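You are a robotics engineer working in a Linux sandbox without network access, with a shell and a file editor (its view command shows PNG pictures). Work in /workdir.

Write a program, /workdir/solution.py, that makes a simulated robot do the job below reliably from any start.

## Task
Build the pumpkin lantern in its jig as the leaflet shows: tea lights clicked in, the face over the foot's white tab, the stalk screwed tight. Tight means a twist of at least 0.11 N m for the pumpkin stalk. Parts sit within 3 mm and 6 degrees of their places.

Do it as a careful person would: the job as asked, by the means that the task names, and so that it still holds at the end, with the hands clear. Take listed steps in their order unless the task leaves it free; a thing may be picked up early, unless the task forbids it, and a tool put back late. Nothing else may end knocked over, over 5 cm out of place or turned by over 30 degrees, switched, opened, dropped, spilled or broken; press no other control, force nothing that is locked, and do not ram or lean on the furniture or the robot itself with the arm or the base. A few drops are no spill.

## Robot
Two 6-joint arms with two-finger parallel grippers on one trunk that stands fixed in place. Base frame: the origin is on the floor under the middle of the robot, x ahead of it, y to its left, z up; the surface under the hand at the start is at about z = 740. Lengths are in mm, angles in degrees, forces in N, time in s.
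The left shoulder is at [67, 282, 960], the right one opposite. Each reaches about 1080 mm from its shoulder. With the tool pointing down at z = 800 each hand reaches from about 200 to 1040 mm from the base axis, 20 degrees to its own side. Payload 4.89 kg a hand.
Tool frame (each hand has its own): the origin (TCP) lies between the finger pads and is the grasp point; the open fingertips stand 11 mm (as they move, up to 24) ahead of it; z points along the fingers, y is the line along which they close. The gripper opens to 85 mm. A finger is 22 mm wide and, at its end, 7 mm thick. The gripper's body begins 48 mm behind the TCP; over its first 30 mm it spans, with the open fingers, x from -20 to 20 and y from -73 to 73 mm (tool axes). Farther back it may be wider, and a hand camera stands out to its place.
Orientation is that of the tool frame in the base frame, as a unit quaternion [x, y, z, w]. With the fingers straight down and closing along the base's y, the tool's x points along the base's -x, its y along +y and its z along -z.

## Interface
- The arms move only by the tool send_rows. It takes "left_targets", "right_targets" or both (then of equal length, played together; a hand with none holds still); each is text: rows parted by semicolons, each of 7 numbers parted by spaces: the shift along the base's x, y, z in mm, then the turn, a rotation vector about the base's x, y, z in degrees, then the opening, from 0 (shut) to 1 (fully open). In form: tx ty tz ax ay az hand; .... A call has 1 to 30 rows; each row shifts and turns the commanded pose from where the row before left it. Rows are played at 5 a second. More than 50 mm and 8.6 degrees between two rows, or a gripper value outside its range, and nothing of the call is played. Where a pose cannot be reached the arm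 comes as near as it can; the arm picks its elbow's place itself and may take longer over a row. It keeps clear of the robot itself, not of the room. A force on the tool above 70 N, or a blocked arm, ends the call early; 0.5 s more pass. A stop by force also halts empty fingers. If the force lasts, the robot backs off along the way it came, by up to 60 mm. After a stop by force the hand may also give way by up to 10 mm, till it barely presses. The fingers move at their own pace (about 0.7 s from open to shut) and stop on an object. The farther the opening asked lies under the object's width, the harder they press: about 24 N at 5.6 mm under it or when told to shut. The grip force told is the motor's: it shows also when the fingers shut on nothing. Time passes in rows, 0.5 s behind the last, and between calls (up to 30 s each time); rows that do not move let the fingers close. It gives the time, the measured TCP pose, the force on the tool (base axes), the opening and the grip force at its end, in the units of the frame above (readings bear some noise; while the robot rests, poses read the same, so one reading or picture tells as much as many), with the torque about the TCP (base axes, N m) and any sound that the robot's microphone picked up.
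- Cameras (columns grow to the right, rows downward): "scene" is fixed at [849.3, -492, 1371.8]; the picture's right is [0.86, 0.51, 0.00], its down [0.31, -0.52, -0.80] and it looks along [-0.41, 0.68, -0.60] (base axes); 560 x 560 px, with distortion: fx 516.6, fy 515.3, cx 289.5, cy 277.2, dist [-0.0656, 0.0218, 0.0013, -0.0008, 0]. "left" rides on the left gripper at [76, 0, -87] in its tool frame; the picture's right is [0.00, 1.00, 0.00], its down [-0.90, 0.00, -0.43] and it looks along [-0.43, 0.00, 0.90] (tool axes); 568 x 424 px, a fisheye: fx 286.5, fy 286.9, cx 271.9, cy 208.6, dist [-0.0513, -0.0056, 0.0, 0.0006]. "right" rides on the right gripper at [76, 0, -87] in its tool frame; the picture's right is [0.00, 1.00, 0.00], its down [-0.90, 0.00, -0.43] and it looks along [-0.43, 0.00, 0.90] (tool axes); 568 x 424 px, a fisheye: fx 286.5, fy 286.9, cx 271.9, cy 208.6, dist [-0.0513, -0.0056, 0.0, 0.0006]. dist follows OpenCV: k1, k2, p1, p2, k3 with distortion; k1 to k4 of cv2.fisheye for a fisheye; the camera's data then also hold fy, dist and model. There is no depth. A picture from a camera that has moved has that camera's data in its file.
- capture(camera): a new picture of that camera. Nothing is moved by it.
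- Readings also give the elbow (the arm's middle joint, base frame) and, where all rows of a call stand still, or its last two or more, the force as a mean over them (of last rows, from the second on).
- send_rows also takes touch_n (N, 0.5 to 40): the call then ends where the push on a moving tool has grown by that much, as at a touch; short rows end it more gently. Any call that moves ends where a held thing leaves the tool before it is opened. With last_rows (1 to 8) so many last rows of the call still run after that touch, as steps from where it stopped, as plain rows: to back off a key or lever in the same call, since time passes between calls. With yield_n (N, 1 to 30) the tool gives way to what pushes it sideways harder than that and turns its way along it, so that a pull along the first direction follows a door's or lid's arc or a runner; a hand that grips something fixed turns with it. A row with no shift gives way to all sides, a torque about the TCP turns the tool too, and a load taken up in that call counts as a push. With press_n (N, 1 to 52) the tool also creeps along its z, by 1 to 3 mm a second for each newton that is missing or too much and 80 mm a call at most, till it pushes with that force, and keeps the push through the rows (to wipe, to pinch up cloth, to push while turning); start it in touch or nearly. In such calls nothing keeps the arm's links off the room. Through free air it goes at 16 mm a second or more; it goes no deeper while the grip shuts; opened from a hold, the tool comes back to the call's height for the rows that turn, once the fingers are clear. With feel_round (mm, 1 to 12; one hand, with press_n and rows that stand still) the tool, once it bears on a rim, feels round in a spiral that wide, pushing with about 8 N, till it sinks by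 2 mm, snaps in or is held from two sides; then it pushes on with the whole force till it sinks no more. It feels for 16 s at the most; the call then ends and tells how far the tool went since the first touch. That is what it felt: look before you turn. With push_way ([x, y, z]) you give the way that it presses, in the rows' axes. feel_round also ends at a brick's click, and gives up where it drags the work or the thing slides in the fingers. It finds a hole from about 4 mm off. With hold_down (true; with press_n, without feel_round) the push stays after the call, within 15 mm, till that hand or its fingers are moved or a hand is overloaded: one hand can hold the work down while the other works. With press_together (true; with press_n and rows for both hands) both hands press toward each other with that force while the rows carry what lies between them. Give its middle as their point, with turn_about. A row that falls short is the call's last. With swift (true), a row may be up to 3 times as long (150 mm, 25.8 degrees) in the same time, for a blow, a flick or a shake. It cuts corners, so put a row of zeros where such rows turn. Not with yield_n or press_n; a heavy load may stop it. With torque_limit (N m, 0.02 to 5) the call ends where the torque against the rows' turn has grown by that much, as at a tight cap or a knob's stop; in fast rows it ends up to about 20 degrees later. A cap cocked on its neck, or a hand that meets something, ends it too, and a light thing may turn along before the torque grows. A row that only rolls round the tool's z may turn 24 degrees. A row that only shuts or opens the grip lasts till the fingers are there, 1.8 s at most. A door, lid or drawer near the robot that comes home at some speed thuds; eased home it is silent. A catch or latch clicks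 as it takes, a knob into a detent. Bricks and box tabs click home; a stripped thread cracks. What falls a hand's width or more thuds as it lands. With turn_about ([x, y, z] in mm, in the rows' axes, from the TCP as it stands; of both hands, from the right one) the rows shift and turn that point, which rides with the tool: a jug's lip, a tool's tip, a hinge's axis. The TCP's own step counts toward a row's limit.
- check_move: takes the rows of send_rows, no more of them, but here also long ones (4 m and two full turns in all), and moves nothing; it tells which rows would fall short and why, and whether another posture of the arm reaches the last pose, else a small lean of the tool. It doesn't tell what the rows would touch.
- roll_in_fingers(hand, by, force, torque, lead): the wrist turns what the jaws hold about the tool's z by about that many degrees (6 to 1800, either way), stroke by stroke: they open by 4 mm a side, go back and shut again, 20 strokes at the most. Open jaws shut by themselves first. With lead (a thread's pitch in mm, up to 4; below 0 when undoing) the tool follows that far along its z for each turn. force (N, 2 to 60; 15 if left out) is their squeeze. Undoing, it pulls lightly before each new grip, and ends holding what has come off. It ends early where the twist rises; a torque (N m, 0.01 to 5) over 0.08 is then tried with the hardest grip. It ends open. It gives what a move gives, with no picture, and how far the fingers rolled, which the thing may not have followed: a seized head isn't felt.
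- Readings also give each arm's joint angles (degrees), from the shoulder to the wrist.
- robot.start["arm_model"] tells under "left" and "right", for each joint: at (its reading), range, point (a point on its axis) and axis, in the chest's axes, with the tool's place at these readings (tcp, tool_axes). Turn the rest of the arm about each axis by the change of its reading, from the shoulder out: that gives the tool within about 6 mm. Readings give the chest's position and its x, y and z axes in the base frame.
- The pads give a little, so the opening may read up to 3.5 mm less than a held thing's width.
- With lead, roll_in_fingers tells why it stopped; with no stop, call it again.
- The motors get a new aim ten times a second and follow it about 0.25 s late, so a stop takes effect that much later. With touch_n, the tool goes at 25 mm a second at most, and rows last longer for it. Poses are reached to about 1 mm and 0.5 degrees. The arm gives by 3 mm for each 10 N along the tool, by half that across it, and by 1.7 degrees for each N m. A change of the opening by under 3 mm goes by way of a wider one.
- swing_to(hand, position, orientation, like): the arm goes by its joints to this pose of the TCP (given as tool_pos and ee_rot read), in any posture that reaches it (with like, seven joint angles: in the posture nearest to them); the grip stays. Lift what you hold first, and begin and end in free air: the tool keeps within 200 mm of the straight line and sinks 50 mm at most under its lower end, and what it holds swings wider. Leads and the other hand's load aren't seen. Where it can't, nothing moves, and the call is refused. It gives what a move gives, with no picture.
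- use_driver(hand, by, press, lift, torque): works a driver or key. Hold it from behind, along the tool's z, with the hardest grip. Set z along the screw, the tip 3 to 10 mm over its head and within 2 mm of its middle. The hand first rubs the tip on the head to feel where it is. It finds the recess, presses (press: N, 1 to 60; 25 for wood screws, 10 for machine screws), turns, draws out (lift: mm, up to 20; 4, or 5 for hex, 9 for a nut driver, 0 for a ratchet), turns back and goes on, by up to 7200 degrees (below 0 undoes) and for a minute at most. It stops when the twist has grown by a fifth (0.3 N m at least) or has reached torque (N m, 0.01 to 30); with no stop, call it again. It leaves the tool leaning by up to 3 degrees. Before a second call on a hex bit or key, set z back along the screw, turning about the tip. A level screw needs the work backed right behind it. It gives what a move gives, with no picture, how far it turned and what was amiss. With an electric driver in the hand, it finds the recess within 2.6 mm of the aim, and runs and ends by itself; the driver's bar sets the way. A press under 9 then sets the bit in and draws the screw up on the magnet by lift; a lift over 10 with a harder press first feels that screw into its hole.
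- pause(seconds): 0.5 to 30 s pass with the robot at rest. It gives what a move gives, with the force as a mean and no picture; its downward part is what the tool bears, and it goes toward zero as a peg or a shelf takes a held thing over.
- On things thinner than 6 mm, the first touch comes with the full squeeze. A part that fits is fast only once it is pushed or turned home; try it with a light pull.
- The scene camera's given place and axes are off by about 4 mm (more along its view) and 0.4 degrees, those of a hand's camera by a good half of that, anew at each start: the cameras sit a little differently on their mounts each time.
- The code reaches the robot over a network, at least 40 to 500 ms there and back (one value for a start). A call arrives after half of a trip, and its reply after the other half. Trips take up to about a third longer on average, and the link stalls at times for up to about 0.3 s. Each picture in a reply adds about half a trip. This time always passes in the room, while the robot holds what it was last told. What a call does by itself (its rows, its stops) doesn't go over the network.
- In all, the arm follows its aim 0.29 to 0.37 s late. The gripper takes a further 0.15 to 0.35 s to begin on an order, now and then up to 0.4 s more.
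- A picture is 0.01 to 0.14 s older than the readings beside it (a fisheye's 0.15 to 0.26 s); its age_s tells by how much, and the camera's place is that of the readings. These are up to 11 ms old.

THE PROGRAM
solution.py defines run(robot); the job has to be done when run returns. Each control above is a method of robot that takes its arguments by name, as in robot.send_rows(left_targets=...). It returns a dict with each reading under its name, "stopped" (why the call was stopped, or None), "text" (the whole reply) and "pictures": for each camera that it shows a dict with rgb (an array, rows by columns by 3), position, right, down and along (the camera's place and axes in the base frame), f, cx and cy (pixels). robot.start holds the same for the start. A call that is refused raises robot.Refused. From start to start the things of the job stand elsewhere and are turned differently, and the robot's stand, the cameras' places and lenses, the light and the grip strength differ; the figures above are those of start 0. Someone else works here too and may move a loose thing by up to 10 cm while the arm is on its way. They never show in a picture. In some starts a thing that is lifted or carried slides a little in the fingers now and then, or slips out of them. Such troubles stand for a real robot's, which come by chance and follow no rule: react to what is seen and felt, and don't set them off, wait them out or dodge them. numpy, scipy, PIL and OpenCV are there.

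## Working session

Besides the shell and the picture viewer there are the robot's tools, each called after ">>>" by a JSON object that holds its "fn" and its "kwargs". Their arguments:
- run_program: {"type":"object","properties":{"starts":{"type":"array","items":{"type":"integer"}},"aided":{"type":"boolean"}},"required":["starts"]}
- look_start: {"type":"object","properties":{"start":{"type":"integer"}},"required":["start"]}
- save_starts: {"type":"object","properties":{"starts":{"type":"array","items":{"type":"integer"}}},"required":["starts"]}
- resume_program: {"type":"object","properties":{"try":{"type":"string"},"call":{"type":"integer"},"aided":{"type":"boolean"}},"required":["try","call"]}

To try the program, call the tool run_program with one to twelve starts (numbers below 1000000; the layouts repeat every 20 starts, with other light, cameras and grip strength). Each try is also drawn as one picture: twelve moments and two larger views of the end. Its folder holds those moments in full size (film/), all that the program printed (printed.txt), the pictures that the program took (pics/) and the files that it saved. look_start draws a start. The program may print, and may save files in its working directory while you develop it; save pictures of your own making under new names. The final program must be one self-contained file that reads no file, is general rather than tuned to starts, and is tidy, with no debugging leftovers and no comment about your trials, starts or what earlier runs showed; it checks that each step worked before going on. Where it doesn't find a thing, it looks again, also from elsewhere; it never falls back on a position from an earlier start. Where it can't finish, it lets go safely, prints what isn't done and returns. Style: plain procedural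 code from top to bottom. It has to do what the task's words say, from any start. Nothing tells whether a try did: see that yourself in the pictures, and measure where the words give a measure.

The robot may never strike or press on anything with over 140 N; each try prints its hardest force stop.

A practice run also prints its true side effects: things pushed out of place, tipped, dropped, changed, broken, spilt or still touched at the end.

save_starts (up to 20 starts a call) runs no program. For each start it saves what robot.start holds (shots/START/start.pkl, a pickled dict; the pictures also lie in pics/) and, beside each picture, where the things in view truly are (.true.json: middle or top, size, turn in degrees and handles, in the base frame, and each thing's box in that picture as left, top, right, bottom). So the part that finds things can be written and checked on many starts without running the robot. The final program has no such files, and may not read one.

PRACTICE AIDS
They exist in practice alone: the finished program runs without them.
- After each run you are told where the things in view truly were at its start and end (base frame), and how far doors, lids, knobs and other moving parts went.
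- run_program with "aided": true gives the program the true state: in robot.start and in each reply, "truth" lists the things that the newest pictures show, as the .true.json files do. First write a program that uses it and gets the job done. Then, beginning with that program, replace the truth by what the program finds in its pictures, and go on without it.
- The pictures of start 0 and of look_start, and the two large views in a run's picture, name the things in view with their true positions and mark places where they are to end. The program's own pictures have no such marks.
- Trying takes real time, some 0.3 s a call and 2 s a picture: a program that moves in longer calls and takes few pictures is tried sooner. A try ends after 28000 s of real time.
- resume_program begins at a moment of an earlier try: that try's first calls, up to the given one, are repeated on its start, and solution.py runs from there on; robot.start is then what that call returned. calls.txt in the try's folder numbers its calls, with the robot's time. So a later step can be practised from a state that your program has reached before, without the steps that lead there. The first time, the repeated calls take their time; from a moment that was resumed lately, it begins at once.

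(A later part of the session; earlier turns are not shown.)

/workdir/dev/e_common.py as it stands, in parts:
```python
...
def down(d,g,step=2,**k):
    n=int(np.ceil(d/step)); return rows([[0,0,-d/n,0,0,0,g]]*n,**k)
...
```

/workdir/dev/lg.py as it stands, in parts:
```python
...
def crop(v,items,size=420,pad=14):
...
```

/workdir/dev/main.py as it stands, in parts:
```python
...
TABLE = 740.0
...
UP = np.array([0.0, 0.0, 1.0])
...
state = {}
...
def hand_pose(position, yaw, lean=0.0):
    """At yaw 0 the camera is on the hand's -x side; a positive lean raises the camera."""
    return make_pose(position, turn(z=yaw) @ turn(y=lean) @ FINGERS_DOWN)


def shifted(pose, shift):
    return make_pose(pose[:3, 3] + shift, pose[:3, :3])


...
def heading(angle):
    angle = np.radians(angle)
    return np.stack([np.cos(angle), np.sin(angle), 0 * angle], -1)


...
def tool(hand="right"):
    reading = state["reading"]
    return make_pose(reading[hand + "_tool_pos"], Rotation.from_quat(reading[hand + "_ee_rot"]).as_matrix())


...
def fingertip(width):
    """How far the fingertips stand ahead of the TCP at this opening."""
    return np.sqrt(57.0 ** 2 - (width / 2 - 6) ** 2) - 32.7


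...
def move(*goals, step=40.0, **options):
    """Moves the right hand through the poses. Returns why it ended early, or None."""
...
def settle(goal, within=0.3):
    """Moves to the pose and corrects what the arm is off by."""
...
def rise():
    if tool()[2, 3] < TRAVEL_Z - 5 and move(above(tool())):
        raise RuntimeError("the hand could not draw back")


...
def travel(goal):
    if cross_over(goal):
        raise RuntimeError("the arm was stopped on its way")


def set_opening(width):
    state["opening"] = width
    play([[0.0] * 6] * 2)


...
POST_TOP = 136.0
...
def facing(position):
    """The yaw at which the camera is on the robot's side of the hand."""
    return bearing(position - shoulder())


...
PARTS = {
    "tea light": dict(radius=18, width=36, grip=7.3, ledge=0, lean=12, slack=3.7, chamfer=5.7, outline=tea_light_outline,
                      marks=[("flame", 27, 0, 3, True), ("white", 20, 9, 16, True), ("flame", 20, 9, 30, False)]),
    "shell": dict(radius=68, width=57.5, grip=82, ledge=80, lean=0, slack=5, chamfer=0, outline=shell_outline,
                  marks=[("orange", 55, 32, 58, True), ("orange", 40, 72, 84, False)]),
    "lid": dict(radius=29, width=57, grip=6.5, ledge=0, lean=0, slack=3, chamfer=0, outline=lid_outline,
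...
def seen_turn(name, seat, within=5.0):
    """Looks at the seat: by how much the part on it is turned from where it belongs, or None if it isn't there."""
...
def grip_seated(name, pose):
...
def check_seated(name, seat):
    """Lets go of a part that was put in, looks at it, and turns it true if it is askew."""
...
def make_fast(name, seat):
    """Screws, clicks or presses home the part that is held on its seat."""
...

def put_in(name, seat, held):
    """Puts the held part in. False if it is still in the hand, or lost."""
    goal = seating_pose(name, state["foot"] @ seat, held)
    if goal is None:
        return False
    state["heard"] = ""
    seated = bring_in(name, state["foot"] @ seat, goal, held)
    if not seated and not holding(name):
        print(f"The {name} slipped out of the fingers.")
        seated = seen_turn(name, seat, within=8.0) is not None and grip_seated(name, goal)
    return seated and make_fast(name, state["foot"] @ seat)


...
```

>>> {"fn": "run_program", "kwargs": {"starts": [230,231,232,233,234,235,236,237,238,239,240,241], "aided": false}}

```text
start 230: the program ran to its end; ended at 680 s after 286 calls; force stops 0; side effects: none; picture: runs/038_start230/film.png
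truly, at the start (base frame, mm): pumpkin shell middle [430.0, -116.0, 786.0], turned 47.0 degrees; pumpkin lid middle [276.0, -147.0, 748.0], turned 133.0 degrees; leaf collar middle [559.0, -506.0, 744.0], turned -11.0 degrees; tea light middle [597.0, -363.0, 759.0], turned 153.0 degrees; tea light middle [327.0, -421.0, 759.0], turned 113.0 degrees; pumpkin stalk middle [262.0, -315.0, 756.0], turned -68.0 degrees; door gable middle [510.0, -740.0, 811.0], turned -90.0 degrees; house side middle [435.0, -740.0, 779.0], turned -90.0 degrees; ball of twine middle [584.0, -87.0, 776.0], turned -85.0 degrees; ghost middle [360.0, -740.0, 778.0], turned -90.0 degrees; slotted block middle [435.0, -740.0, 748.0], turned -90.0 degrees; ball of twine middle [665.0, 280.0, 1067.0], turned -130.0 degrees; garden base middle [480.0, -935.0, 748.0], turned -90.0 degrees; lantern foot middle [467.0, -315.0, 811.0], turned -90.0 degrees; house roof middle [310.0, -935.0, 789.0], turned -90.0 degrees; leaflet middle [749.0, -935.0, 873.0], turned -90.0 degrees
truly, at the end (base frame, mm): pumpkin shell middle [480.0, -314.0, 800.0], turned -90.0 degrees; pumpkin lid middle [480.0, -314.0, 848.0], turned -1.0 degrees; leaf collar middle [482.0, -315.0, 860.0], turned -19.0 degrees; tea light middle [480.0, -340.0, 775.0], turned 56.0 degrees; tea light middle [480.0, -290.0, 775.0], turned -78.0 degrees; pumpkin stalk middle [480.0, -315.0, 881.0], turned 8.0 degrees; lantern foot middle [467.0, -315.0, 811.0], turned -90.0 degrees; ball of twine middle [584.0, -87.0, 776.0], turned -85.0 degrees; leaflet middle [755.0, -317.0, 873.0], turned -87.0 degrees
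The lantern is built.

start 231: the program ran to its end; ended at 603 s after 257 calls; force stops 0; side effects: none; picture: runs/038_start231/film.png
truly, at the start (base frame, mm): pumpkin shell middle [392.0, 195.0, 786.0], turned 25.0 degrees; pumpkin lid middle [367.0, -106.0, 748.0], turned 144.0 degrees; leaf collar middle [270.0, -52.0, 744.0], turned -88.0 degrees; tea light middle [582.0, 67.0, 759.0], turned -168.0 degrees; tea light middle [290.0, -175.0, 759.0], turned 86.0 degrees; pumpkin stalk middle [396.0, -195.0, 756.0], turned -120.0 degrees; ball of twine middle [542.0, 229.0, 776.0], turned -80.0 degrees; lantern foot middle [467.0, 35.0, 811.0], turned -90.0 degrees; door gable middle [510.0, -390.0, 811.0], turned -90.0 degrees; leaflet middle [721.0, -45.0, 873.0], turned -90.0 degrees; house side middle [435.0, -390.0, 779.0], turned -90.0 degrees; slotted block middle [435.0, -390.0, 748.0], turned -90.0 degrees; ghost middle [360.0, -390.0, 778.0], turned -90.0 degrees
truly, at the end (base frame, mm): pumpkin shell middle [480.0, 34.0, 800.0], turned -90.0 degrees; pumpkin lid middle [480.0, 34.0, 848.0], turned 122.0 degrees; leaf collar middle [478.0, 37.0, 860.0], turned 125.0 degrees; tea light middle [480.0, 60.0, 775.0], turned -69.0 degrees; tea light middle [480.0, 10.0, 775.0], turned -79.0 degrees; pumpkin stalk middle [480.0, 35.0, 881.0], turned -27.0 degrees; lantern foot middle [467.0, 35.0, 811.0], turned -89.0 degrees; ball of twine middle [542.0, 229.0, 776.0], turned -80.0 degrees; leaflet middle [721.0, -45.0, 873.0], turned -90.0 degrees
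The lantern is built.

start 232: the program ran to its end; ended at 705 s after 298 calls; force stops 0; side effects: none; picture: runs/038_start232/film.png
truly, at the start (base frame, mm): pumpkin shell middle [463.0, 131.0, 786.0], turned -10.0 degrees; pumpkin lid middle [341.0, -50.0, 748.0], turned -41.0 degrees; leaf collar middle [437.0, -76.0, 744.0], turned 92.0 degrees; tea light middle [784.0, -33.0, 759.0], turned 115.0 degrees; tea light middle [566.0, -157.0, 759.0], turned 150.0 degrees; pumpkin stalk middle [716.0, -108.0, 756.0], turned -87.0 degrees; leaflet middle [774.0, 239.0, 873.0], turned -39.0 degrees; ball of twine middle [520.0, 251.0, 776.0], turned -45.0 degrees; lantern foot middle [588.0, 1.0, 811.0], turned -45.0 degrees; ghost middle [813.0, -375.0, 778.0], turned -45.0 degrees; house side middle [866.0, -322.0, 779.0], turned -45.0 degrees; slotted block middle [866.0, -322.0, 748.0], turned -45.0 degrees; door gable middle [919.0, -269.0, 811.0], turned -45.0 degrees
truly, at the end (base frame, mm): pumpkin shell middle [597.0, 11.0, 800.0], turned -44.0 degrees; pumpkin lid middle [597.0, 11.0, 848.0], turned 161.0 degrees; leaf collar middle [597.0, 14.0, 860.0], turned 100.0 degrees; tea light middle [580.0, 28.0, 775.0], turned -72.0 degrees; tea light middle [615.0, -7.0, 775.0], turned 147.0 degrees; pumpkin stalk middle [598.0, 11.0, 881.0], turned 152.0 degrees; leaflet middle [774.0, 239.0, 873.0], turned -39.0 degrees; lantern foot middle [588.0, 1.0, 811.0], turned -44.0 degrees; ball of twine middle [520.0, 251.0, 776.0], turned -45.0 degrees
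The shell is not where it was; looking around.
The lantern is built.

start 233: the program ran to its end; ended at 690 s after 289 calls; force stops 0; side effects: none; picture: runs/038_start233/film.png
truly, at the start (base frame, mm): pumpkin shell middle [531.0, 235.0, 786.0], turned 59.0 degrees; pumpkin lid middle [599.0, -108.0, 748.0], turned 155.0 degrees; leaf collar middle [696.0, -155.0, 744.0], turned -72.0 degrees; tea light middle [555.0, -3.0, 759.0], turned 46.0 degrees; tea light middle [477.0, 82.0, 759.0], turned 125.0 degrees; pumpkin stalk middle [775.0, -51.0, 756.0], turned -81.0 degrees; ball of twine middle [639.0, 334.0, 776.0], turned -57.0 degrees; lantern foot middle [659.0, 72.0, 811.0], turned -45.0 degrees; ball of twine middle [378.0, 633.0, 1067.0], turned -85.0 degrees; leaflet middle [916.0, 192.0, 873.0], turned -51.0 degrees
truly, at the end (base frame, mm): pumpkin shell middle [668.0, 81.0, 800.0], turned -45.0 degrees; pumpkin lid middle [668.0, 81.0, 848.0], turned 45.0 degrees; leaf collar middle [670.0, 79.0, 860.0], turned -45.0 degrees; tea light middle [686.0, 64.0, 775.0], turned -73.0 degrees; tea light middle [651.0, 99.0, 775.0], turned -143.0 degrees; pumpkin stalk middle [668.0, 82.0, 881.0], turned 10.0 degrees; lantern foot middle [659.0, 72.0, 811.0], turned -45.0 degrees; leaflet middle [916.0, 192.0, 873.0], turned -51.0 degrees; ball of twine middle [639.0, 334.0, 776.0], turned -57.0 degrees
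The shell is not where it was; looking around.
The lantern is built.

start 234: the program ran to its end; ended at 702 s after 305 calls; force stops 0; side effects: none; picture: runs/038_start234/film.png
truly, at the start (base frame, mm): pumpkin shell middle [480.0, 164.0, 786.0], turned -177.0 degrees; pumpkin lid middle [364.0, 57.0, 748.0], turned -68.0 degrees; leaf collar middle [700.0, -73.0, 744.0], turned -125.0 degrees; tea light middle [595.0, -114.0, 759.0], turned -152.0 degrees; tea light middle [394.0, -27.0, 759.0], turned 18.0 degrees; pumpkin stalk middle [857.0, -117.0, 756.0], turned -73.0 degrees; ball of twine middle [582.0, 317.0, 776.0], turned -44.0 degrees; lantern foot middle [624.0, 37.0, 811.0], turned -45.0 degrees; ball of twine middle [343.0, 598.0, 1067.0], turned -85.0 degrees; ghost middle [849.0, -339.0, 778.0], turned -45.0 degrees; house side middle [902.0, -286.0, 779.0], turned -45.0 degrees
truly, at the end (base frame, mm): pumpkin shell middle [633.0, 45.0, 800.0], turned -45.0 degrees; pumpkin lid middle [633.0, 46.0, 848.0], turned 155.0 degrees; leaf collar middle [630.0, 46.0, 860.0], turned 173.0 degrees; tea light middle [651.0, 29.0, 775.0], turned -157.0 degrees; tea light middle [615.0, 63.0, 775.0], turned 154.0 degrees; pumpkin stalk middle [633.0, 46.0, 881.0], turned 37.0 degrees; lantern foot middle [624.0, 37.0, 811.0], turned -44.0 degrees; leaflet middle [862.0, 180.0, 873.0], turned -55.0 degrees; ball of twine middle [582.0, 317.0, 776.0], turned -44.0 degrees
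The tea light is not where it was; looking around.
The lantern is built.

start 235: the program ran to its end; ended at 694 s after 281 calls; force stops 0; side effects: none; picture: runs/038_start235/film.png
truly, at the start (base frame, mm): pumpkin shell middle [376.0, -11.0, 786.0], turned 126.0 degrees; pumpkin lid middle [606.0, -158.0, 748.0], turned 154.0 degrees; leaf collar middle [729.0, -84.0, 744.0], turned -93.0 degrees; tea light middle [614.0, -289.0, 759.0], turned -18.0 degrees; tea light middle [761.0, 16.0, 759.0], turned 8.0 degrees; pumpkin stalk middle [718.0, -173.0, 756.0], turned -116.0 degrees; ball of twine middle [501.0, 210.0, 776.0], turned -21.0 degrees; lantern foot middle [588.0, 1.0, 811.0], turned -45.0 degrees; ghost middle [813.0, -375.0, 778.0], turned -45.0 degrees; house side middle [866.0, -322.0, 779.0], turned -45.0 degrees; door gable middle [919.0, -269.0, 811.0], turned -45.0 degrees; slotted block middle [866.0, -322.0, 748.0], turned -45.0 degrees
truly, at the end (base frame, mm): pumpkin shell middle [597.0, 11.0, 800.0], turned -45.0 degrees; pumpkin lid middle [597.0, 11.0, 848.0], turned 66.0 degrees; leaf collar middle [599.0, 12.0, 860.0], turned 28.0 degrees; tea light middle [615.0, -7.0, 775.0], turned -134.0 degrees; tea light middle [580.0, 28.0, 775.0], turned -35.0 degrees; pumpkin stalk middle [598.0, 11.0, 881.0], turned -2.0 degrees; lantern foot middle [588.0, 1.0, 811.0], turned -44.0 degrees; ball of twine middle [501.0, 210.0, 776.0], turned -21.0 degrees; leaflet middle [816.0, 216.0, 873.0], turned -49.0 degrees
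The shell is not where it was; looking around.
The lantern is built.

start 236: the program ran to its end; ended at 841 s after 364 calls; force stops 0; side effects: none; picture: runs/038_start236/film.png
truly, at the start (base frame, mm): pumpkin shell middle [422.0, 172.0, 786.0], turned -154.0 degrees; pumpkin lid middle [434.0, -66.0, 748.0], turned -142.0 degrees; leaf collar middle [861.0, 5.0, 744.0], turned 37.0 degrees; tea light middle [755.0, -196.0, 759.0], turned 38.0 degrees; tea light middle [548.0, -82.0, 759.0], turned -9.0 degrees; pumpkin stalk middle [648.0, -46.0, 756.0], turned -172.0 degrees; ball of twine middle [521.0, 317.0, 776.0], turned -23.0 degrees; lantern foot middle [588.0, 72.0, 811.0], turned -45.0 degrees; ball of twine middle [308.0, 633.0, 1067.0], turned -85.0 degrees; ghost middle [813.0, -304.0, 778.0], turned -45.0 degrees; house side middle [866.0, -251.0, 779.0], turned -45.0 degrees
truly, at the end (base frame, mm): pumpkin shell middle [597.0, 81.0, 800.0], turned -44.0 degrees; pumpkin lid middle [597.0, 81.0, 848.0], turned -13.0 degrees; leaf collar middle [595.0, 82.0, 860.0], turned 172.0 degrees; tea light middle [580.0, 99.0, 775.0], turned 74.0 degrees; tea light middle [615.0, 64.0, 775.0], turned -17.0 degrees; pumpkin stalk middle [598.0, 81.0, 881.0], turned -125.0 degrees; lantern foot middle [588.0, 72.0, 811.0], turned -44.0 degrees; ball of twine middle [521.0, 317.0, 776.0], turned -23.0 degrees
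The lid is not where it was; looking around.
The collar slipped out of the fingers.
The collar is not where it was; looking around.
The collar lies upside down; turning it over.
The collar is not where it was; looking around.
The lantern is built.

start 237: the program ran to its end; ended at 774 s after 318 calls; force stops 0; side effects: none; picture: runs/038_start237/film.png
truly, at the start (base frame, mm): pumpkin shell middle [499.0, 308.0, 786.0], turned -10.0 degrees; pumpkin lid middle [698.0, -18.0, 748.0], turned -65.0 degrees; leaf collar middle [584.0, -67.0, 744.0], turned -109.0 degrees; tea light middle [924.0, 72.0, 759.0], turned 45.0 degrees; tea light middle [431.0, 157.0, 759.0], turned 63.0 degrees; pumpkin stalk middle [792.0, 155.0, 756.0], turned 28.0 degrees; ball of twine middle [551.0, 439.0, 776.0], turned -47.0 degrees; lantern foot middle [624.0, 178.0, 811.0], turned -45.0 degrees; leaflet middle [876.0, 370.0, 873.0], turned -55.0 degrees; ghost middle [849.0, -198.0, 778.0], turned -45.0 degrees
truly, at the end (base frame, mm): pumpkin shell middle [632.0, 187.0, 800.0], turned -44.0 degrees; pumpkin lid middle [633.0, 187.0, 848.0], turned -62.0 degrees; leaf collar middle [633.0, 190.0, 860.0], turned 100.0 degrees; tea light middle [615.0, 205.0, 775.0], turned 151.0 degrees; pumpkin stalk middle [633.0, 187.0, 881.0], turned 83.0 degrees; lantern foot middle [624.0, 178.0, 811.0], turned -45.0 degrees; ball of twine middle [551.0, 439.0, 776.0], turned -47.0 degrees
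The lantern is built.

start 238: the program ran to its end; ended at 788 s after 313 calls; force stops 0; side effects: none; picture: runs/038_start238/film.png
truly, at the start (base frame, mm): pumpkin shell middle [501.0, 184.0, 786.0], turned -103.0 degrees; pumpkin lid middle [583.0, -61.0, 748.0], turned -89.0 degrees; leaf collar middle [686.0, -209.0, 744.0], turned -105.0 degrees; tea light middle [734.0, -126.0, 759.0], turned -17.0 degrees; tea light middle [790.0, -39.0, 759.0], turned -133.0 degrees; pumpkin stalk middle [789.0, 167.0, 756.0], turned 102.0 degrees; ball of twine middle [638.0, 299.0, 776.0], turned -45.0 degrees; lantern foot middle [659.0, 72.0, 811.0], turned -45.0 degrees; leaflet middle [860.0, 313.0, 873.0], turned -41.0 degrees
truly, at the end (base frame, mm): pumpkin shell middle [669.0, 81.0, 800.0], turned -45.0 degrees; pumpkin lid middle [668.0, 81.0, 848.0], turned 6.0 degrees; leaf collar middle [670.0, 83.0, 860.0], turned 26.0 degrees; tea light middle [651.0, 99.0, 775.0], turned 107.0 degrees; tea light middle [686.0, 64.0, 775.0], turned 109.0 degrees; pumpkin stalk middle [668.0, 81.0, 881.0], turned -166.0 degrees; lantern foot middle [659.0, 72.0, 811.0], turned -44.0 degrees; ball of twine middle [638.0, 299.0, 776.0], turned -45.0 degrees; leaflet middle [860.0, 313.0, 873.0], turned -41.0 degrees
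The tea light is not where it was; looking around.
The collar slipped out of the fingers.
The lantern is built.

start 239: the program ran to its end; ended at 520 s after 276 calls; force stops 0; side effects: none; picture: runs/038_start239/film.png
truly, at the start (base frame, mm): pumpkin shell middle [356.0, 211.0, 786.0], turned -86.0 degrees; pumpkin lid middle [341.0, -106.0, 748.0], turned -79.0 degrees; leaf collar middle [543.0, -183.0, 744.0], turned -48.0 degrees; tea light middle [440.0, -113.0, 759.0], turned 176.0 degrees; tea light middle [284.0, -6.0, 759.0], turned 124.0 degrees; pumpkin stalk middle [469.0, -239.0, 756.0], turned -146.0 degrees; door gable middle [510.0, -390.0, 811.0], turned -90.0 degrees; ball of twine middle [599.0, 236.0, 776.0], turned -90.0 degrees; leaflet middle [773.0, -37.0, 873.0], turned -91.0 degrees; house side middle [435.0, -390.0, 779.0], turned -90.0 degrees; slotted block middle [435.0, -390.0, 748.0], turned -90.0 degrees; leaflet middle [749.0, -585.0, 873.0], turned -90.0 degrees; lantern foot middle [467.0, 35.0, 811.0], turned -90.0 degrees; ball of twine middle [665.0, 630.0, 1067.0], turned -130.0 degrees; ghost middle [360.0, -390.0, 778.0], turned -90.0 degrees
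truly, at the end (base frame, mm): pumpkin shell middle [480.0, 34.0, 800.0], turned -90.0 degrees; pumpkin lid middle [480.0, 34.0, 848.0], turned -100.0 degrees; leaf collar middle [476.0, 37.0, 877.0], turned -24.0 degrees; tea light middle [480.0, 59.0, 775.0], turned -142.0 degrees; tea light middle [480.0, 10.0, 775.0], turned -38.0 degrees; pumpkin stalk middle [469.0, -239.0, 756.0], turned -146.0 degrees; lantern foot middle [467.0, 35.0, 811.0], turned -90.0 degrees; leaflet middle [773.0, -37.0, 873.0], turned -91.0 degrees; door gable middle [510.0, -390.0, 811.0], turned -90.0 degrees; house side middle [435.0, -390.0, 779.0], turned -90.0 degrees; ghost middle [360.0, -390.0, 778.0], turned -90.0 degrees; ball of twine middle [599.0, 236.0, 776.0], turned -90.0 degrees; slotted block middle [435.0, -390.0, 748.0], turned -90.0 degrees
The shell slipped out of the fingers.
The shell is not where it was; looking around.
The shell slipped out of the fingers.
The collar slipped out of the fingers.
The collar is not where it was; looking around.
Stopped: the collar was not found standing on the table. Not done: collar, stalk.

start 240: the program ran to its end; ended at 670 s after 237 calls; force stops 0; side effects: none; picture: runs/038_start240/film.png
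truly, at the start (base frame, mm): pumpkin shell middle [463.0, 272.0, 786.0], turned -10.0 degrees; pumpkin lid middle [428.0, 84.0, 748.0], turned 122.0 degrees; leaf collar middle [584.0, -50.0, 744.0], turned 114.0 degrees; tea light middle [662.0, -89.0, 759.0], turned -173.0 degrees; tea light middle [716.0, -33.0, 759.0], turned 58.0 degrees; pumpkin stalk middle [485.0, 3.0, 756.0], turned -135.0 degrees; ball of twine middle [522.0, 418.0, 776.0], turned -46.0 degrees; lantern foot middle [588.0, 143.0, 811.0], turned -45.0 degrees; leaflet middle [792.0, 275.0, 873.0], turned -49.0 degrees; ghost middle [813.0, -233.0, 778.0], turned -45.0 degrees
truly, at the end (base frame, mm): pumpkin shell middle [598.0, 151.0, 800.0], turned -44.0 degrees; pumpkin lid middle [597.0, 151.0, 848.0], turned 154.0 degrees; leaf collar middle [595.0, 152.0, 860.0], turned 173.0 degrees; tea light middle [615.0, 135.0, 775.0], turned 114.0 degrees; tea light middle [580.0, 169.0, 775.0], turned 162.0 degrees; pumpkin stalk middle [598.0, 152.0, 881.0], turned -69.0 degrees; lantern foot middle [588.0, 143.0, 811.0], turned -44.0 degrees; leaflet middle [792.0, 275.0, 873.0], turned -49.0 degrees; ball of twine middle [522.0, 418.0, 776.0], turned -46.0 degrees
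The lantern is built.

start 241: the program ran to its end; ended at 729 s after 304 calls; force stops 0; side effects: none; picture: runs/038_start241/film.png
truly, at the start (base frame, mm): pumpkin shell middle [409.0, 108.0, 786.0], turned 122.0 degrees; pumpkin lid middle [478.0, -59.0, 748.0], turned -101.0 degrees; leaf collar middle [564.0, -105.0, 744.0], turned 42.0 degrees; tea light middle [608.0, -191.0, 759.0], turned 172.0 degrees; tea light middle [659.0, -116.0, 759.0], turned 86.0 degrees; pumpkin stalk middle [760.0, -270.0, 756.0], turned -14.0 degrees; ghost middle [849.0, -339.0, 778.0], turned -45.0 degrees; ball of twine middle [554.0, 302.0, 776.0], turned -49.0 degrees; house side middle [902.0, -286.0, 779.0], turned -45.0 degrees; lantern foot middle [624.0, 37.0, 811.0], turned -45.0 degrees; slotted block middle [902.0, -286.0, 748.0], turned -45.0 degrees; door gable middle [955.0, -233.0, 811.0], turned -45.0 degrees
truly, at the end (base frame, mm): pumpkin shell middle [632.0, 46.0, 800.0], turned -45.0 degrees; pumpkin lid middle [632.0, 46.0, 848.0], turned -62.0 degrees; leaf collar middle [632.0, 49.0, 860.0], turned 99.0 degrees; tea light middle [651.0, 29.0, 775.0], turned 35.0 degrees; tea light middle [615.0, 63.0, 775.0], turned -141.0 degrees; pumpkin stalk middle [633.0, 46.0, 881.0], turned -162.0 degrees; lantern foot middle [624.0, 37.0, 811.0], turned -44.0 degrees; leaflet middle [845.0, 187.0, 873.0], turned -40.0 degrees; ball of twine middle [554.0, 302.0, 776.0], turned -49.0 degrees
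The tea light is not where it was; looking around.
The lantern is built.
```

View /workdir/runs/038_start239/film.png

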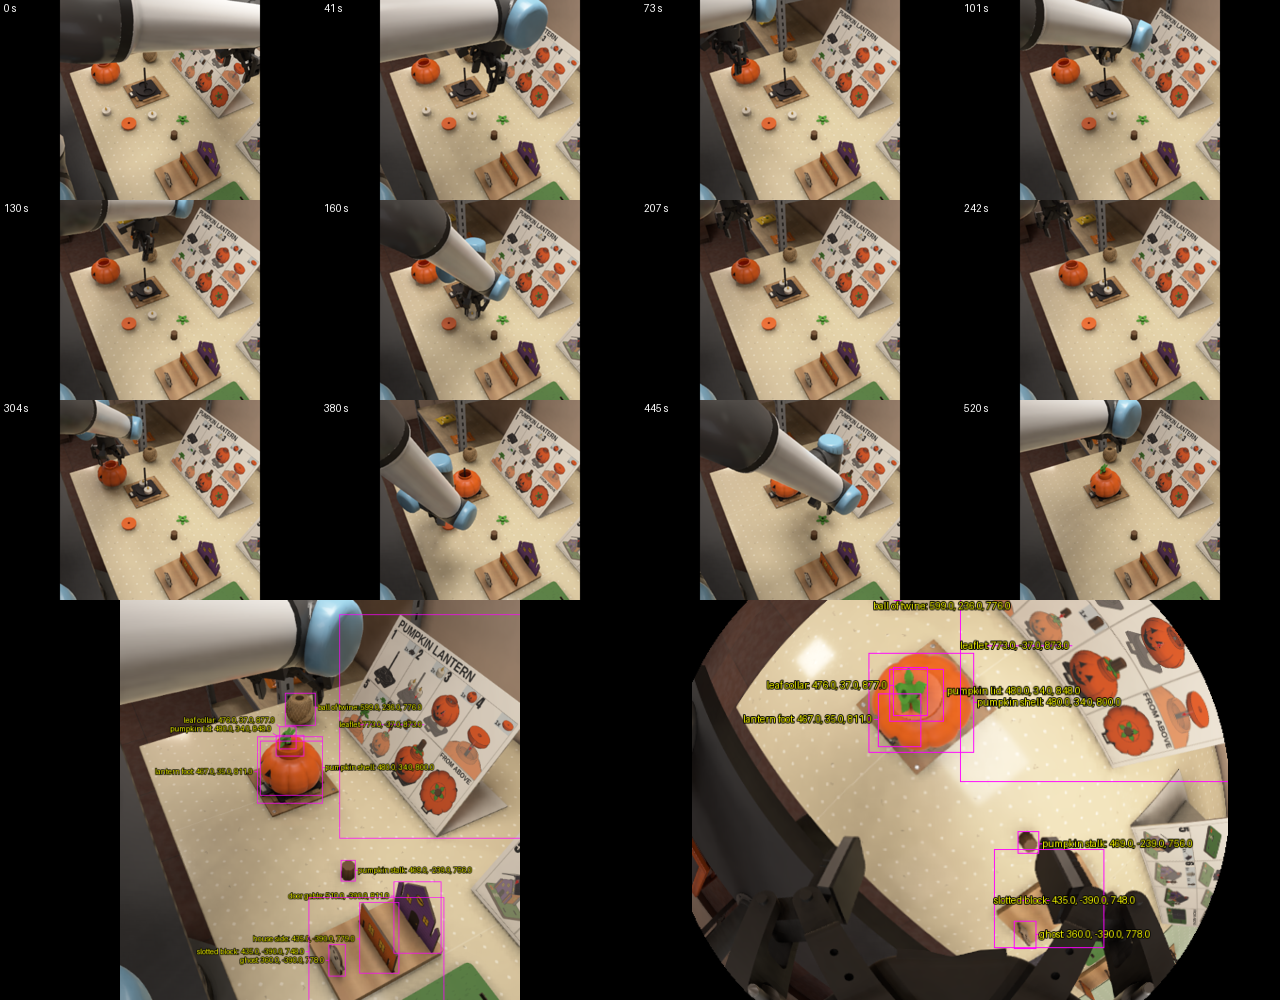

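```bash
cd /workdir && ls runs/038_start239 runs/038_start239/pics | head -90; tail -60 runs/038_start239/calls.txt | cut -c1-220; cat runs/038_start239/printed.txt
```

```text
runs/038_start239:
calls.txt
film
film.png
pics
printed.txt
solution.py

runs/038_start239/pics:
000_left.json
000_left.png
000_right.json
000_right.png
000_scene.json
000_scene.png
005_right.json
005_right.png
009_right.json
009_right.png
013_right.json
013_right.png
016_right.json
016_right.png
020_right.json
020_right.png
024_right.json
024_right.png
027_right.json
027_right.png
032_right.json
032_right.png
036_right.json
036_right.png
042_right.json
042_right.png
049_right.json
049_right.png
053_right.json
053_right.png
071_right.json
071_right.png
074_right.json
074_right.png
078_right.json
078_right.png
083_right.json
083_right.png
090_right.json
090_right.png
093_right.json
093_right.png
113_right.json
113_right.png
117_right.json
117_right.png
120_right.json
120_right.png
125_right.json
125_right.png
130_right.json
130_right.png
136_right.json
136_right.png
139_right.json
139_right.png
143_right.json
143_right.png
146_right.json
146_right.png
150_right.json
150_right.png
154_right.json
154_right.png
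160_right.json
160_right.png
165_right.json
165_right.png
169_right.json
169_right.png
172_right.json
172_right.png
176_right.json
176_right.png
184_right.json
184_right.png
187_right.json
187_right.png
211_right.json
211_right.png
215_right.json
217 425.8 s send_rows
218 426.0 s capture
219 429.2 s send_rows
220 430.2 s send_rows
221 430.3 s capture
222 433.6 s send_rows
223 434.8 s send_rows
224 434.9 s capture
225 438.7 s send_rows
226 444.9 s send_rows
227 445.9 s send_rows
228 446.1 s capture
229 447.4 s send_rows
230 450.4 s send_rows
231 451.6 s send_rows
232 453.4 s send_rows
233 453.6 s capture
234 457.5 s send_rows
235 458.8 s send_rows
236 458.9 s capture
237 460.4 s send_rows
238 462.5 s send_rows
239 463.7 s send_rows
240 467.3 s send_rows
241 468.3 s send_rows
242 468.4 s capture
243 471.6 s send_rows
244 472.6 s send_rows
245 472.8 s capture
246 476.1 s send_rows
247 477.1 s send_rows
248 477.2 s capture
249 479.4 s send_rows
250 480.4 s send_rows
251 480.6 s capture
252 485.5 s send_rows
253 486.5 s send_rows
254 486.6 s capture
255 489.7 s send_rows
256 490.7 s send_rows
257 490.9 s capture
258 493.9 s send_rows
259 494.9 s send_rows
260 495.0 s capture
261 498.1 s send_rows
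262 499.2 s send_rows
263 499.3 s capture
264 503.0 s send_rows
265 504.0 s send_rows
266 504.2 s capture
267 506.3 s send_rows
268 507.3 s send_rows
269 507.4 s capture
270 510.3 s send_rows
271 511.3 s send_rows
272 511.5 s capture
273 514.6 s send_rows
274 515.6 s send_rows
275 515.7 s capture
276 520.0 s send_rows
The shell slipped out of the fingers.
The shell is not where it was; looking around.
The shell slipped out of the fingers.
The collar slipped out of the fingers.
The collar is not where it was; looking around.
Stopped: the collar was not found standing on the table. Not done: collar, stalk.
```

```bash
cd /workdir && python3 - <<'E'
from PIL import Image
ims=[Image.open(f'runs/038_start239/pics/{n}_right.png') for n in ('233','236','242','245','251','275')]
W,H=ims[0].size
o=Image.new('RGB',(W*3,H*2))
for i,m in enumerate(ims): o.paste(m,(W*(i%3),H*(i//3)))
o.save('dev/v239.png')
o=Image.new('RGB',(1500,750))
m=Image.open('runs/038_start239/pics/242_right.png')
o.paste(m.crop((200,80,350,230)).resize((750,750),Image.BICUBIC),(0,0))
import glob
print(sorted(glob.glob('runs/038_start239/film/*')))
o.save('dev/v239b.png')
E
cat dev/x_drop.py | head -80; cat src/wrap.py | head -80
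```

```text
_lower = lower_into
_dropped = set()
def lower_into(name, goal, held):
    key = name, round(goal[0, 3] / 20), round(goal[1, 3] / 20)
    if key not in _dropped and (name == "tea light" or name not in {k[0] for k in _dropped}) and len(_dropped) < 7:
        _dropped.add(key)
        if name == "tea light":
            move(shifted(tool(), 15 * UP))
        elif name != "shell":
            move(shifted(tool(), -11 * UP), step=0.8, touch_n=2.5)
        set_opening(PARTS[name]["width"] + 10); rise(); set_opening(0)
        print("DROP", name, state["heard"])
        return False
    return _lower(name, goal, held)


# ---- development wrapper
import pickle as _pickle, time as _time, traceback as _tb
_run = run
LIMIT = 1600
class _Logged:
    def __init__(self, robot):
        self._r = robot; self.start = robot.start; self.Refused = robot.Refused; self.log = []; self.last = robot.start; self.n = 0
    def __getattr__(self, name):
        def f(**k):
            if self.last['t'] > LIMIT: raise KeyError('dev time limit')
            r = getattr(self._r, name)(**k); self.n += 1
            if name == 'capture':
                import inspect
                tag = '/'.join(fr.function for fr in inspect.stack()[2:5])
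                self.log.append(dict(tag=tag, n=self.n, pic=r['pictures'][k['camera']], truth=r.get('truth'), mount=state['mount'].copy(),
                                     r={a: b for a, b in self.last.items() if a not in ('pictures', 'truth', 'arm_model', 'text')}))
            elif 'right_tool_pos' in r:
                self.last = r
                with open('moves.txt', 'a') as fh:
                    print(self.n, name, {a: (b if not isinstance(b, str) else (b.count(';') + 1, b.split(';')[0])) for a, b in k.items()}, '\n    t', r['t'], r['right_tool_pos'], 'F', r['right_contact_force'], 'T', r['right_wrist_torque'], 'w', r['right_gripper_width'], r['right_grip_force'], 'q7', r['right_joint angles'][-1],
                          r['stopped'] or '', {a: b for a, b in r.items() if not a.startswith(('left_', 'right_', 'chest')) and a not in ('text', 'truth', 'pictures', 't', 'stopped') and 'joints allow' not in a} or '', file=fh)
            return r
        return f
def run(robot):
    L = _Logged(robot); t0 = _time.time(); c0 = _time.process_time()
    import contextlib, io
    buf = io.StringIO()
    try:
        with contextlib.redirect_stdout(buf):
            _run(L)
    except Exception as e:
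        buf.write('   ' + ' < '.join('%s:%d' % (f.name, f.lineno) for f in _tb.extract_tb(e.__traceback__)[::-1]) + '\n' + repr(e) + '\n')
    finally:
        open('out.txt', 'w').write(buf.getvalue())
        print(' | '.join(x for x in buf.getvalue().split('\n') if x and not x.startswith((' ', 'mount')) and ' t ' not in x)[-300:])
        _pickle.dump(dict(start={a: b for a, b in robot.start.items() if a != 'pictures'}, log=L.log), open('log.pkl', 'wb'))
        print('wall %.0f cpu %.0f sim %.0f calls %d pics %d' % (_time.time() - t0, _time.process_time() - c0, L.last['t'], L.n, len(L.log)))Traceback (most recent call last):
  File "<stdin>", line 2, in <module>
    fp = builtins.open(filename, "rb")
FileNotFoundError: [Errno 2] No such file or directory: 'runs/038_start239/pics/233_right.png'
```

View /workdir/dev/v239.png

```text
The path /workdir/dev/v239.png does not exist. Please provide a valid path.
```

```bash
cd /workdir && ls runs/038_start239/pics | tail -24; ls runs/038_start239/film; cat dev/py; cat build.sh; ls dev | tr '\n' ' '
```

```text
278_right.json
278_right.png
282_right.json
282_right.png
285_right.json
285_right.png
288_right.json
288_right.png
291_right.json
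291_right.png
294_right.json
294_right.png
298_right.json
298_right.png
301_right.json
301_right.png
304_right.json
304_right.png
307_right.json
307_right.png
310_right.json
310_right.png
313_right.json
313_right.png
00_0s.png
01_41s.png
02_73s.png
03_101s.png
04_130s.png
05_160s.png
06_207s.png
07_242s.png
08_304s.png
09_380s.png
10_445s.png
11_520s.png
cd /workdir; OMP_NUM_THREADS=1 python3 -c "import sys; sys.path.insert(0,'dev'); sys.argv=sys.argv[1:]; exec(open(sys.argv[0]).read())" "$@"
cd /workdir; cat src/a_base.py src/b_jig.py src/c_parts.py $(ls src/d_*.py src/e_*.py 2>/dev/null) $( [ -f src/e_steps.py ] || echo src/z_stageA.py) > dev/main.py; cat dev/main.py src/wrap.py > solution.py
a.png b.png ba.py base.py cal.py e1.py e2.py e3.py e4.py e5.py e6.py e7.py e_common.py final_025.py final_037.py fit0.py geo.py lay.py lay2.py lg.py lint.py m1.py m2.py m_left_0.png m_left_12.png m_left_18.png m_left_6.png m_right_0.png m_right_12.png m_right_18.png m_right_6.png m_scene_0.png m_scene_12.png m_scene_18.png m_scene_6.png main.py main_016.py mont.py py sheet.py src_029 src_037 st.py t1.py t10.py t11.py t12.py t13.py t14.py t15.py t16.py t17.py t18.py t19.py t2.py t20.py t21.py t22.py t23.py t24.py t25.py t26.py t27.py t28.py t29.py t3.py t30.py t31.py t32.py t33.py t34.py t35.py t36.py t37.py t38.py t39.py t4.py t40.py t41.py t5.py t6.py t7.py t8.py t9.py v1.py v145.png v2.py v3.py v4.py x_drop.py x_flip.py 
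```

```bash
cd /workdir && python3 - <<'E'
from PIL import Image
import glob
fs=sorted(glob.glob('runs/038_start239/pics/*_right.png'))
print(fs[-17:])
sel=[fs[-15],fs[-14],fs[-13],fs[-12],fs[-9],fs[-1]]
print(sel)
ims=[Image.open(f) for f in sel]
W,H=ims[0].size
o=Image.new('RGB',(W*3,H*2))
for i,m in enumerate(ims): o.paste(m,(W*(i%3),H*(i//3)))
o.save('dev/v239.png')
E
```

```text
['runs/038_start239/pics/256_right.png', 'runs/038_start239/pics/259_right.png', 'runs/038_start239/pics/264_right.png', 'runs/038_start239/pics/269_right.png', 'runs/038_start239/pics/272_right.png', 'runs/038_start239/pics/278_right.png', 'runs/038_start239/pics/282_right.png', 'runs/038_start239/pics/285_right.png', 'runs/038_start239/pics/288_right.png', 'runs/038_start239/pics/291_right.png', 'runs/038_start239/pics/294_right.png', 'runs/038_start239/pics/298_right.png', 'runs/038_start239/pics/301_right.png', 'runs/038_start239/pics/304_right.png', 'runs/038_start239/pics/307_right.png', 'runs/038_start239/pics/310_right.png', 'runs/038_start239/pics/313_right.png']
['runs/038_start239/pics/264_right.png', 'runs/038_start239/pics/269_right.png', 'runs/038_start239/pics/272_right.png', 'runs/038_start239/pics/278_right.png', 'runs/038_start239/pics/288_right.png', 'runs/038_start239/pics/313_right.png']
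```

View /workdir/dev/v239.png

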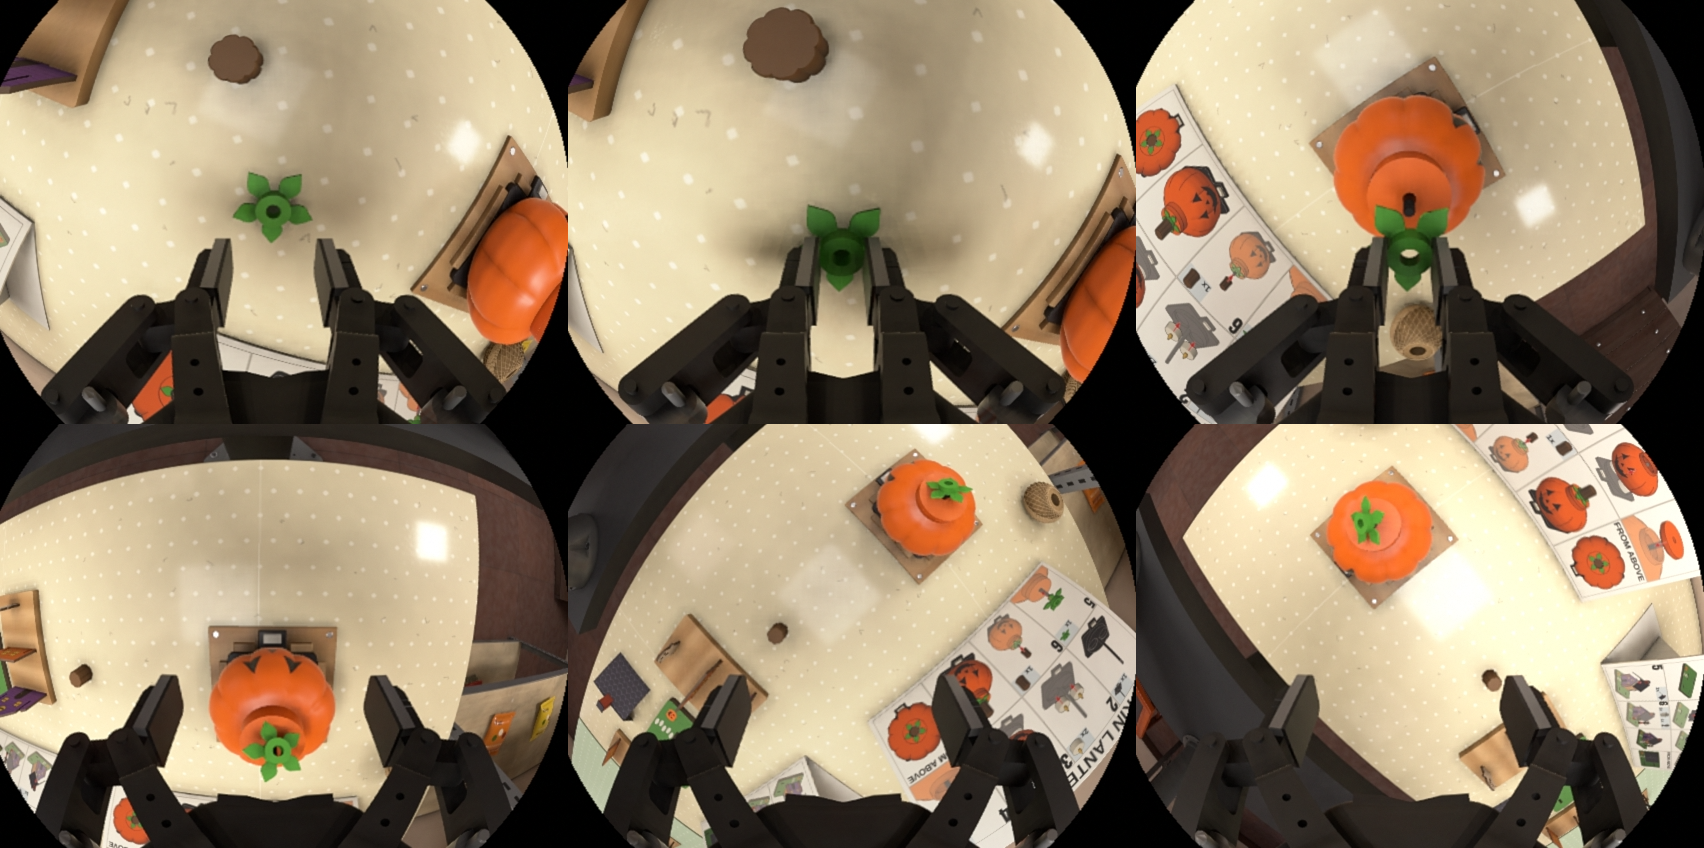

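```bash
cd /workdir && cp solution.py dev/final_038.py && cat > solution.py <<'E'
def run(robot):
    s = robot.start
    print({k: s[k] for k in s if k in ('t','right_tool_pos','right_contact_force','right_wrist_torque','right_gripper_width','right_grip_force','stopped','heard')})
E
```

```text
(no output)
```

>>> {"fn": "resume_program", "kwargs": {"try": "038_start239", "call": 239}}

```text
start 239: the program ran to its end; ended at 447 s after 0 calls; force stops 0; side effects: none; picture: runs/039_start239/film.png
truly, at the start (base frame, mm): pumpkin shell middle [356.0, 211.0, 786.0], turned -86.0 degrees; pumpkin lid middle [341.0, -106.0, 748.0], turned -79.0 degrees; leaf collar middle [543.0, -183.0, 744.0], turned -48.0 degrees; tea light middle [440.0, -113.0, 759.0], turned 176.0 degrees; tea light middle [284.0, -6.0, 759.0], turned 124.0 degrees; pumpkin stalk middle [469.0, -239.0, 756.0], turned -146.0 degrees; door gable middle [510.0, -390.0, 811.0], turned -90.0 degrees; ball of twine middle [599.0, 236.0, 776.0], turned -90.0 degrees; leaflet middle [773.0, -37.0, 873.0], turned -91.0 degrees; house side middle [435.0, -390.0, 779.0], turned -90.0 degrees; slotted block middle [435.0, -390.0, 748.0], turned -90.0 degrees; leaflet middle [749.0, -585.0, 873.0], turned -90.0 degrees; lantern foot middle [467.0, 35.0, 811.0], turned -90.0 degrees; ball of twine middle [665.0, 630.0, 1067.0], turned -130.0 degrees; ghost middle [360.0, -390.0, 778.0], turned -90.0 degrees
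truly, at the end (base frame, mm): pumpkin shell middle [432.0, 207.0, 786.0], turned -73.0 degrees; pumpkin lid middle [341.0, -106.0, 748.0], turned -79.0 degrees; leaf collar middle [543.0, -183.0, 744.0], turned -48.0 degrees; tea light middle [480.0, 59.0, 775.0], turned -147.0 degrees; tea light middle [480.0, 10.0, 775.0], turned -39.0 degrees; pumpkin stalk middle [469.0, -239.0, 756.0], turned -146.0 degrees; lantern foot middle [467.0, 35.0, 811.0], turned -90.0 degrees; ball of twine middle [599.0, 236.0, 776.0], turned -90.0 degrees; leaflet middle [773.0, -37.0, 873.0], turned -91.0 degrees
{'stopped': None, 't': 447.3, 'right_tool_pos': [471.6, 47.8, 971.7], 'right_contact_force': [0.3, -0.3, 0.0], 'right_wrist_torque': [-0.01, -0.02, -0.03], 'right_gripper_width': 0.0, 'right_grip_force': 32.2}
```

>>> {"fn": "resume_program", "kwargs": {"try": "038_start239", "call": 240}}

```text
start 239: the program ran to its end; ended at 451 s after 0 calls; force stops 0; side effects: none; picture: runs/040_start239/film.png
truly, at the start (base frame, mm): pumpkin shell middle [356.0, 211.0, 786.0], turned -86.0 degrees; pumpkin lid middle [341.0, -106.0, 748.0], turned -79.0 degrees; leaf collar middle [543.0, -183.0, 744.0], turned -48.0 degrees; tea light middle [440.0, -113.0, 759.0], turned 176.0 degrees; tea light middle [284.0, -6.0, 759.0], turned 124.0 degrees; pumpkin stalk middle [469.0, -239.0, 756.0], turned -146.0 degrees; door gable middle [510.0, -390.0, 811.0], turned -90.0 degrees; ball of twine middle [599.0, 236.0, 776.0], turned -90.0 degrees; leaflet middle [773.0, -37.0, 873.0], turned -91.0 degrees; house side middle [435.0, -390.0, 779.0], turned -90.0 degrees; slotted block middle [435.0, -390.0, 748.0], turned -90.0 degrees; leaflet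 middle [749.0, -585.0, 873.0], turned -90.0 degrees; lantern foot middle [467.0, 35.0, 811.0], turned -90.0 degrees; ball of twine middle [665.0, 630.0, 1067.0], turned -130.0 degrees; ghost middle [360.0, -390.0, 778.0], turned -90.0 degrees
truly, at the end (base frame, mm): pumpkin shell middle [432.0, 207.0, 786.0], turned -73.0 degrees; pumpkin lid middle [341.0, -106.0, 748.0], turned -79.0 degrees; leaf collar middle [543.0, -183.0, 744.0], turned -48.0 degrees; tea light middle [480.0, 59.0, 775.0], turned -147.0 degrees; tea light middle [480.0, 10.0, 775.0], turned -39.0 degrees; pumpkin stalk middle [469.0, -239.0, 756.0], turned -146.0 degrees; lantern foot middle [467.0, 35.0, 811.0], turned -90.0 degrees; ball of twine middle [599.0, 236.0, 776.0], turned -90.0 degrees; leaflet middle [773.0, -37.0, 873.0], turned -91.0 degrees
{'stopped': None, 't': 450.9, 'right_tool_pos': [381.4, 45.4, 986.4], 'right_contact_force': [0.3, -0.3, 0.1], 'right_wrist_torque': [-0.01, -0.02, -0.03], 'right_gripper_width': 85.6, 'right_grip_force': 0.0}
```

```bash
cd /workdir && python3 - <<'E'
p='src/e_steps.py'
s=open(p).read()
old='''def put_in(name, seat, held):'''
new='''def level_on_post():
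    """Lowers the fingers on both sides of the post, so that a part cocked on its tip comes level and slides down."""
    state["opening"] = 30.0
    place = state["foot"][:3, 3] + (POST_TOP - 10 + fingertip(state["opening"])) * UP
    pose = hand_pose(place, facing(place))
    travel(pose)
    move(pose, step=1.5, touch_n=4)
    rise()


def fell_onto_seat(name, seat):
    """Whether a part that has slipped lies on its seat, if need be after a nudge."""
    if name in ("lid", "collar") and seen_turn(name, seat) is None:
        level_on_post()
    return seen_turn(name, seat, within=8.0) is not None


def put_in(name, seat, held):'''
assert s.count(old)==1
s=s.replace(old,new)
old='''seated = seen_turn(name, seat, within=8.0) is not None and grip_seated(name, goal)'''
assert s.count(old)==1
s=s.replace(old,'''seated = fell_onto_seat(name, seat) and grip_seated(name, goal)''')
open(p,'w').write(s)
E
cat > dev/x_cock.py <<'E'


_last = {}
_lower = lower_into
def lower_into(name, goal, held):
    _last[name] = goal, held
    return _lower(name, goal, held)

def _truth(name):
    r = state["robot"].capture(camera="scene")
    t = list(r.get("truth") or []) + list(state["robot"].capture(camera="right").get("truth") or [])
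    for x in t:
        if name in x.get("name", ""):
            m = np.array(x.get("middle", x.get("top")), float)
            return np.round(m - state["foot"][:3, 3]).astype(int).tolist()

_lvl = level_on_post
def level_on_post():
    print("  cocked?", _truth(_last["name"]))
    _lvl()
    print("  pressed to", np.round(tool()[2, 3]), _truth(_last["name"]))

_bs = build_step
def build_step(name, seat, expected):
    if name == "stalk":
        return
    _last["name"] = name
    _bs(name, seat, expected)
    if name not in ("lid", "collar"):
        return
    rng = np.random.default_rng(int(abs(tool()[0, 3]) * 100))
    for trial in range(5 if name == "lid" else 10):
        goal, held = _last[name]
        if not grip_seated(name, goal):
            print("  no grip"); return
        up = TABLE + POST_TOP - (state["foot"] @ seat)[2, 3] + rng.uniform(1, 12)
        off = rng.uniform(0.8, 3.0)
        move(shifted(goal, up * UP), step=3)
        settle(shifted(goal, up * UP + off * heading(rng.uniform(0, 360))))
        set_opening(PARTS[name]["width"] + 6); rise(); set_opening(0)
        print("  DROP", name, "off %.1f up %.1f" % (off, up))
        if fell_onto_seat(name, seat) and grip_seated(name, goal) and make_fast(name, state["foot"] @ seat):
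            ok = check_seated(name, seat)
            print("  seated", ok, _truth(name))
            if not ok: return
        else:
            print("  not on seat", _truth(name))
            _bs(name, seat, None)
E
sh build.sh; cat dev/main.py dev/x_cock.py src/wrap.py | sed 's/^LIMIT = 1600/LIMIT = 3000/' > solution.py; python3 -c "import ast;ast.parse(open('solution.py').read())"; cat shots/0/pics/*right.true.json 2>/dev/null | head -c 600; ls shots/0 shots/0/pics
```

```text
{"time_s": 0.0, "things": [{"name": "pumpkin shell", "centre": [463.0, 272.0, 786.0], "size": [136.0, 136.0, 93.0], "yaw": -10.0, "tilt": 0, "foot_top_z": [740.0, 833.0], "box": [449, 13, 546, 132]}, {"name": "pumpkin lid", "centre": [428.0, 84.0, 748.0], "size": [58.0, 58.0, 15.0], "yaw": 122.0, "tilt": 0, "foot_top_z": [740.0, 755.0], "box": [378, 2, 428, 50]}, {"name": "leaf collar", "centre": [584.0, -50.0, 744.0], "size": [51.0, 53.0, 9.0], "yaw": 114.0, "tilt": 0, "foot_top_z": [740.0, 749.0], "box": [286, 102, 325, 140]}, {"name": "tea light", "centre": [662.0, -89.0, 759.0], "size": [3shots/0:
pics
start.pkl

shots/0/pics:
000_left.json
000_left.png
000_left.true.json
000_right.json
000_right.png
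000_right.true.json
000_scene.json
000_scene.png
000_scene.true.json
```

```bash
cd /workdir && python3 - <<'E'
p='dev/x_cock.py'
s=open(p).read()
s=s.replace('''m = np.array(x.get("middle", x.get("top")), float)
            return np.round(m - state["foot"][:3, 3]).astype(int).tolist()''','''m = np.array(x["centre"], float)
            return np.round(m - state["foot"][:3, 3]).astype(int).tolist(), x["tilt"]''')
s=s.replace('''    t = list(r.get("truth") or []) + list(state["robot"].capture(camera="right").get("truth") or [])
''','''    t = []
    for q in (r.get("truth"), state["robot"].capture(camera="right").get("truth")):
        t += (q.get("things", []) if isinstance(q, dict) else list(q or []))
''')
open(p,'w').write(s)
E
grep -n "truth" dev/*.py | grep -v x_cock | head -5; cat dev/main.py dev/x_cock.py src/wrap.py | sed 's/^LIMIT = 1600/LIMIT = 3000/' > solution.py
```

```text
dev/base.py:36:def truth(name):
dev/e1.py:3:    print(robot.start['truth'])
dev/e1.py:4:    S['T']=robot.start['truth']
dev/e1.py:6:    print(r['text']); print({k:v for k,v in r.items() if k not in('text','truth','pictures')}, list(r['pictures']))
dev/e3.py:3:    extra={k:v for k,v in r.items() if not k.startswith(('left','chest','right_')) and k not in('text','truth','pictures','t','stopped') and 'joints allow' not in k}
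```

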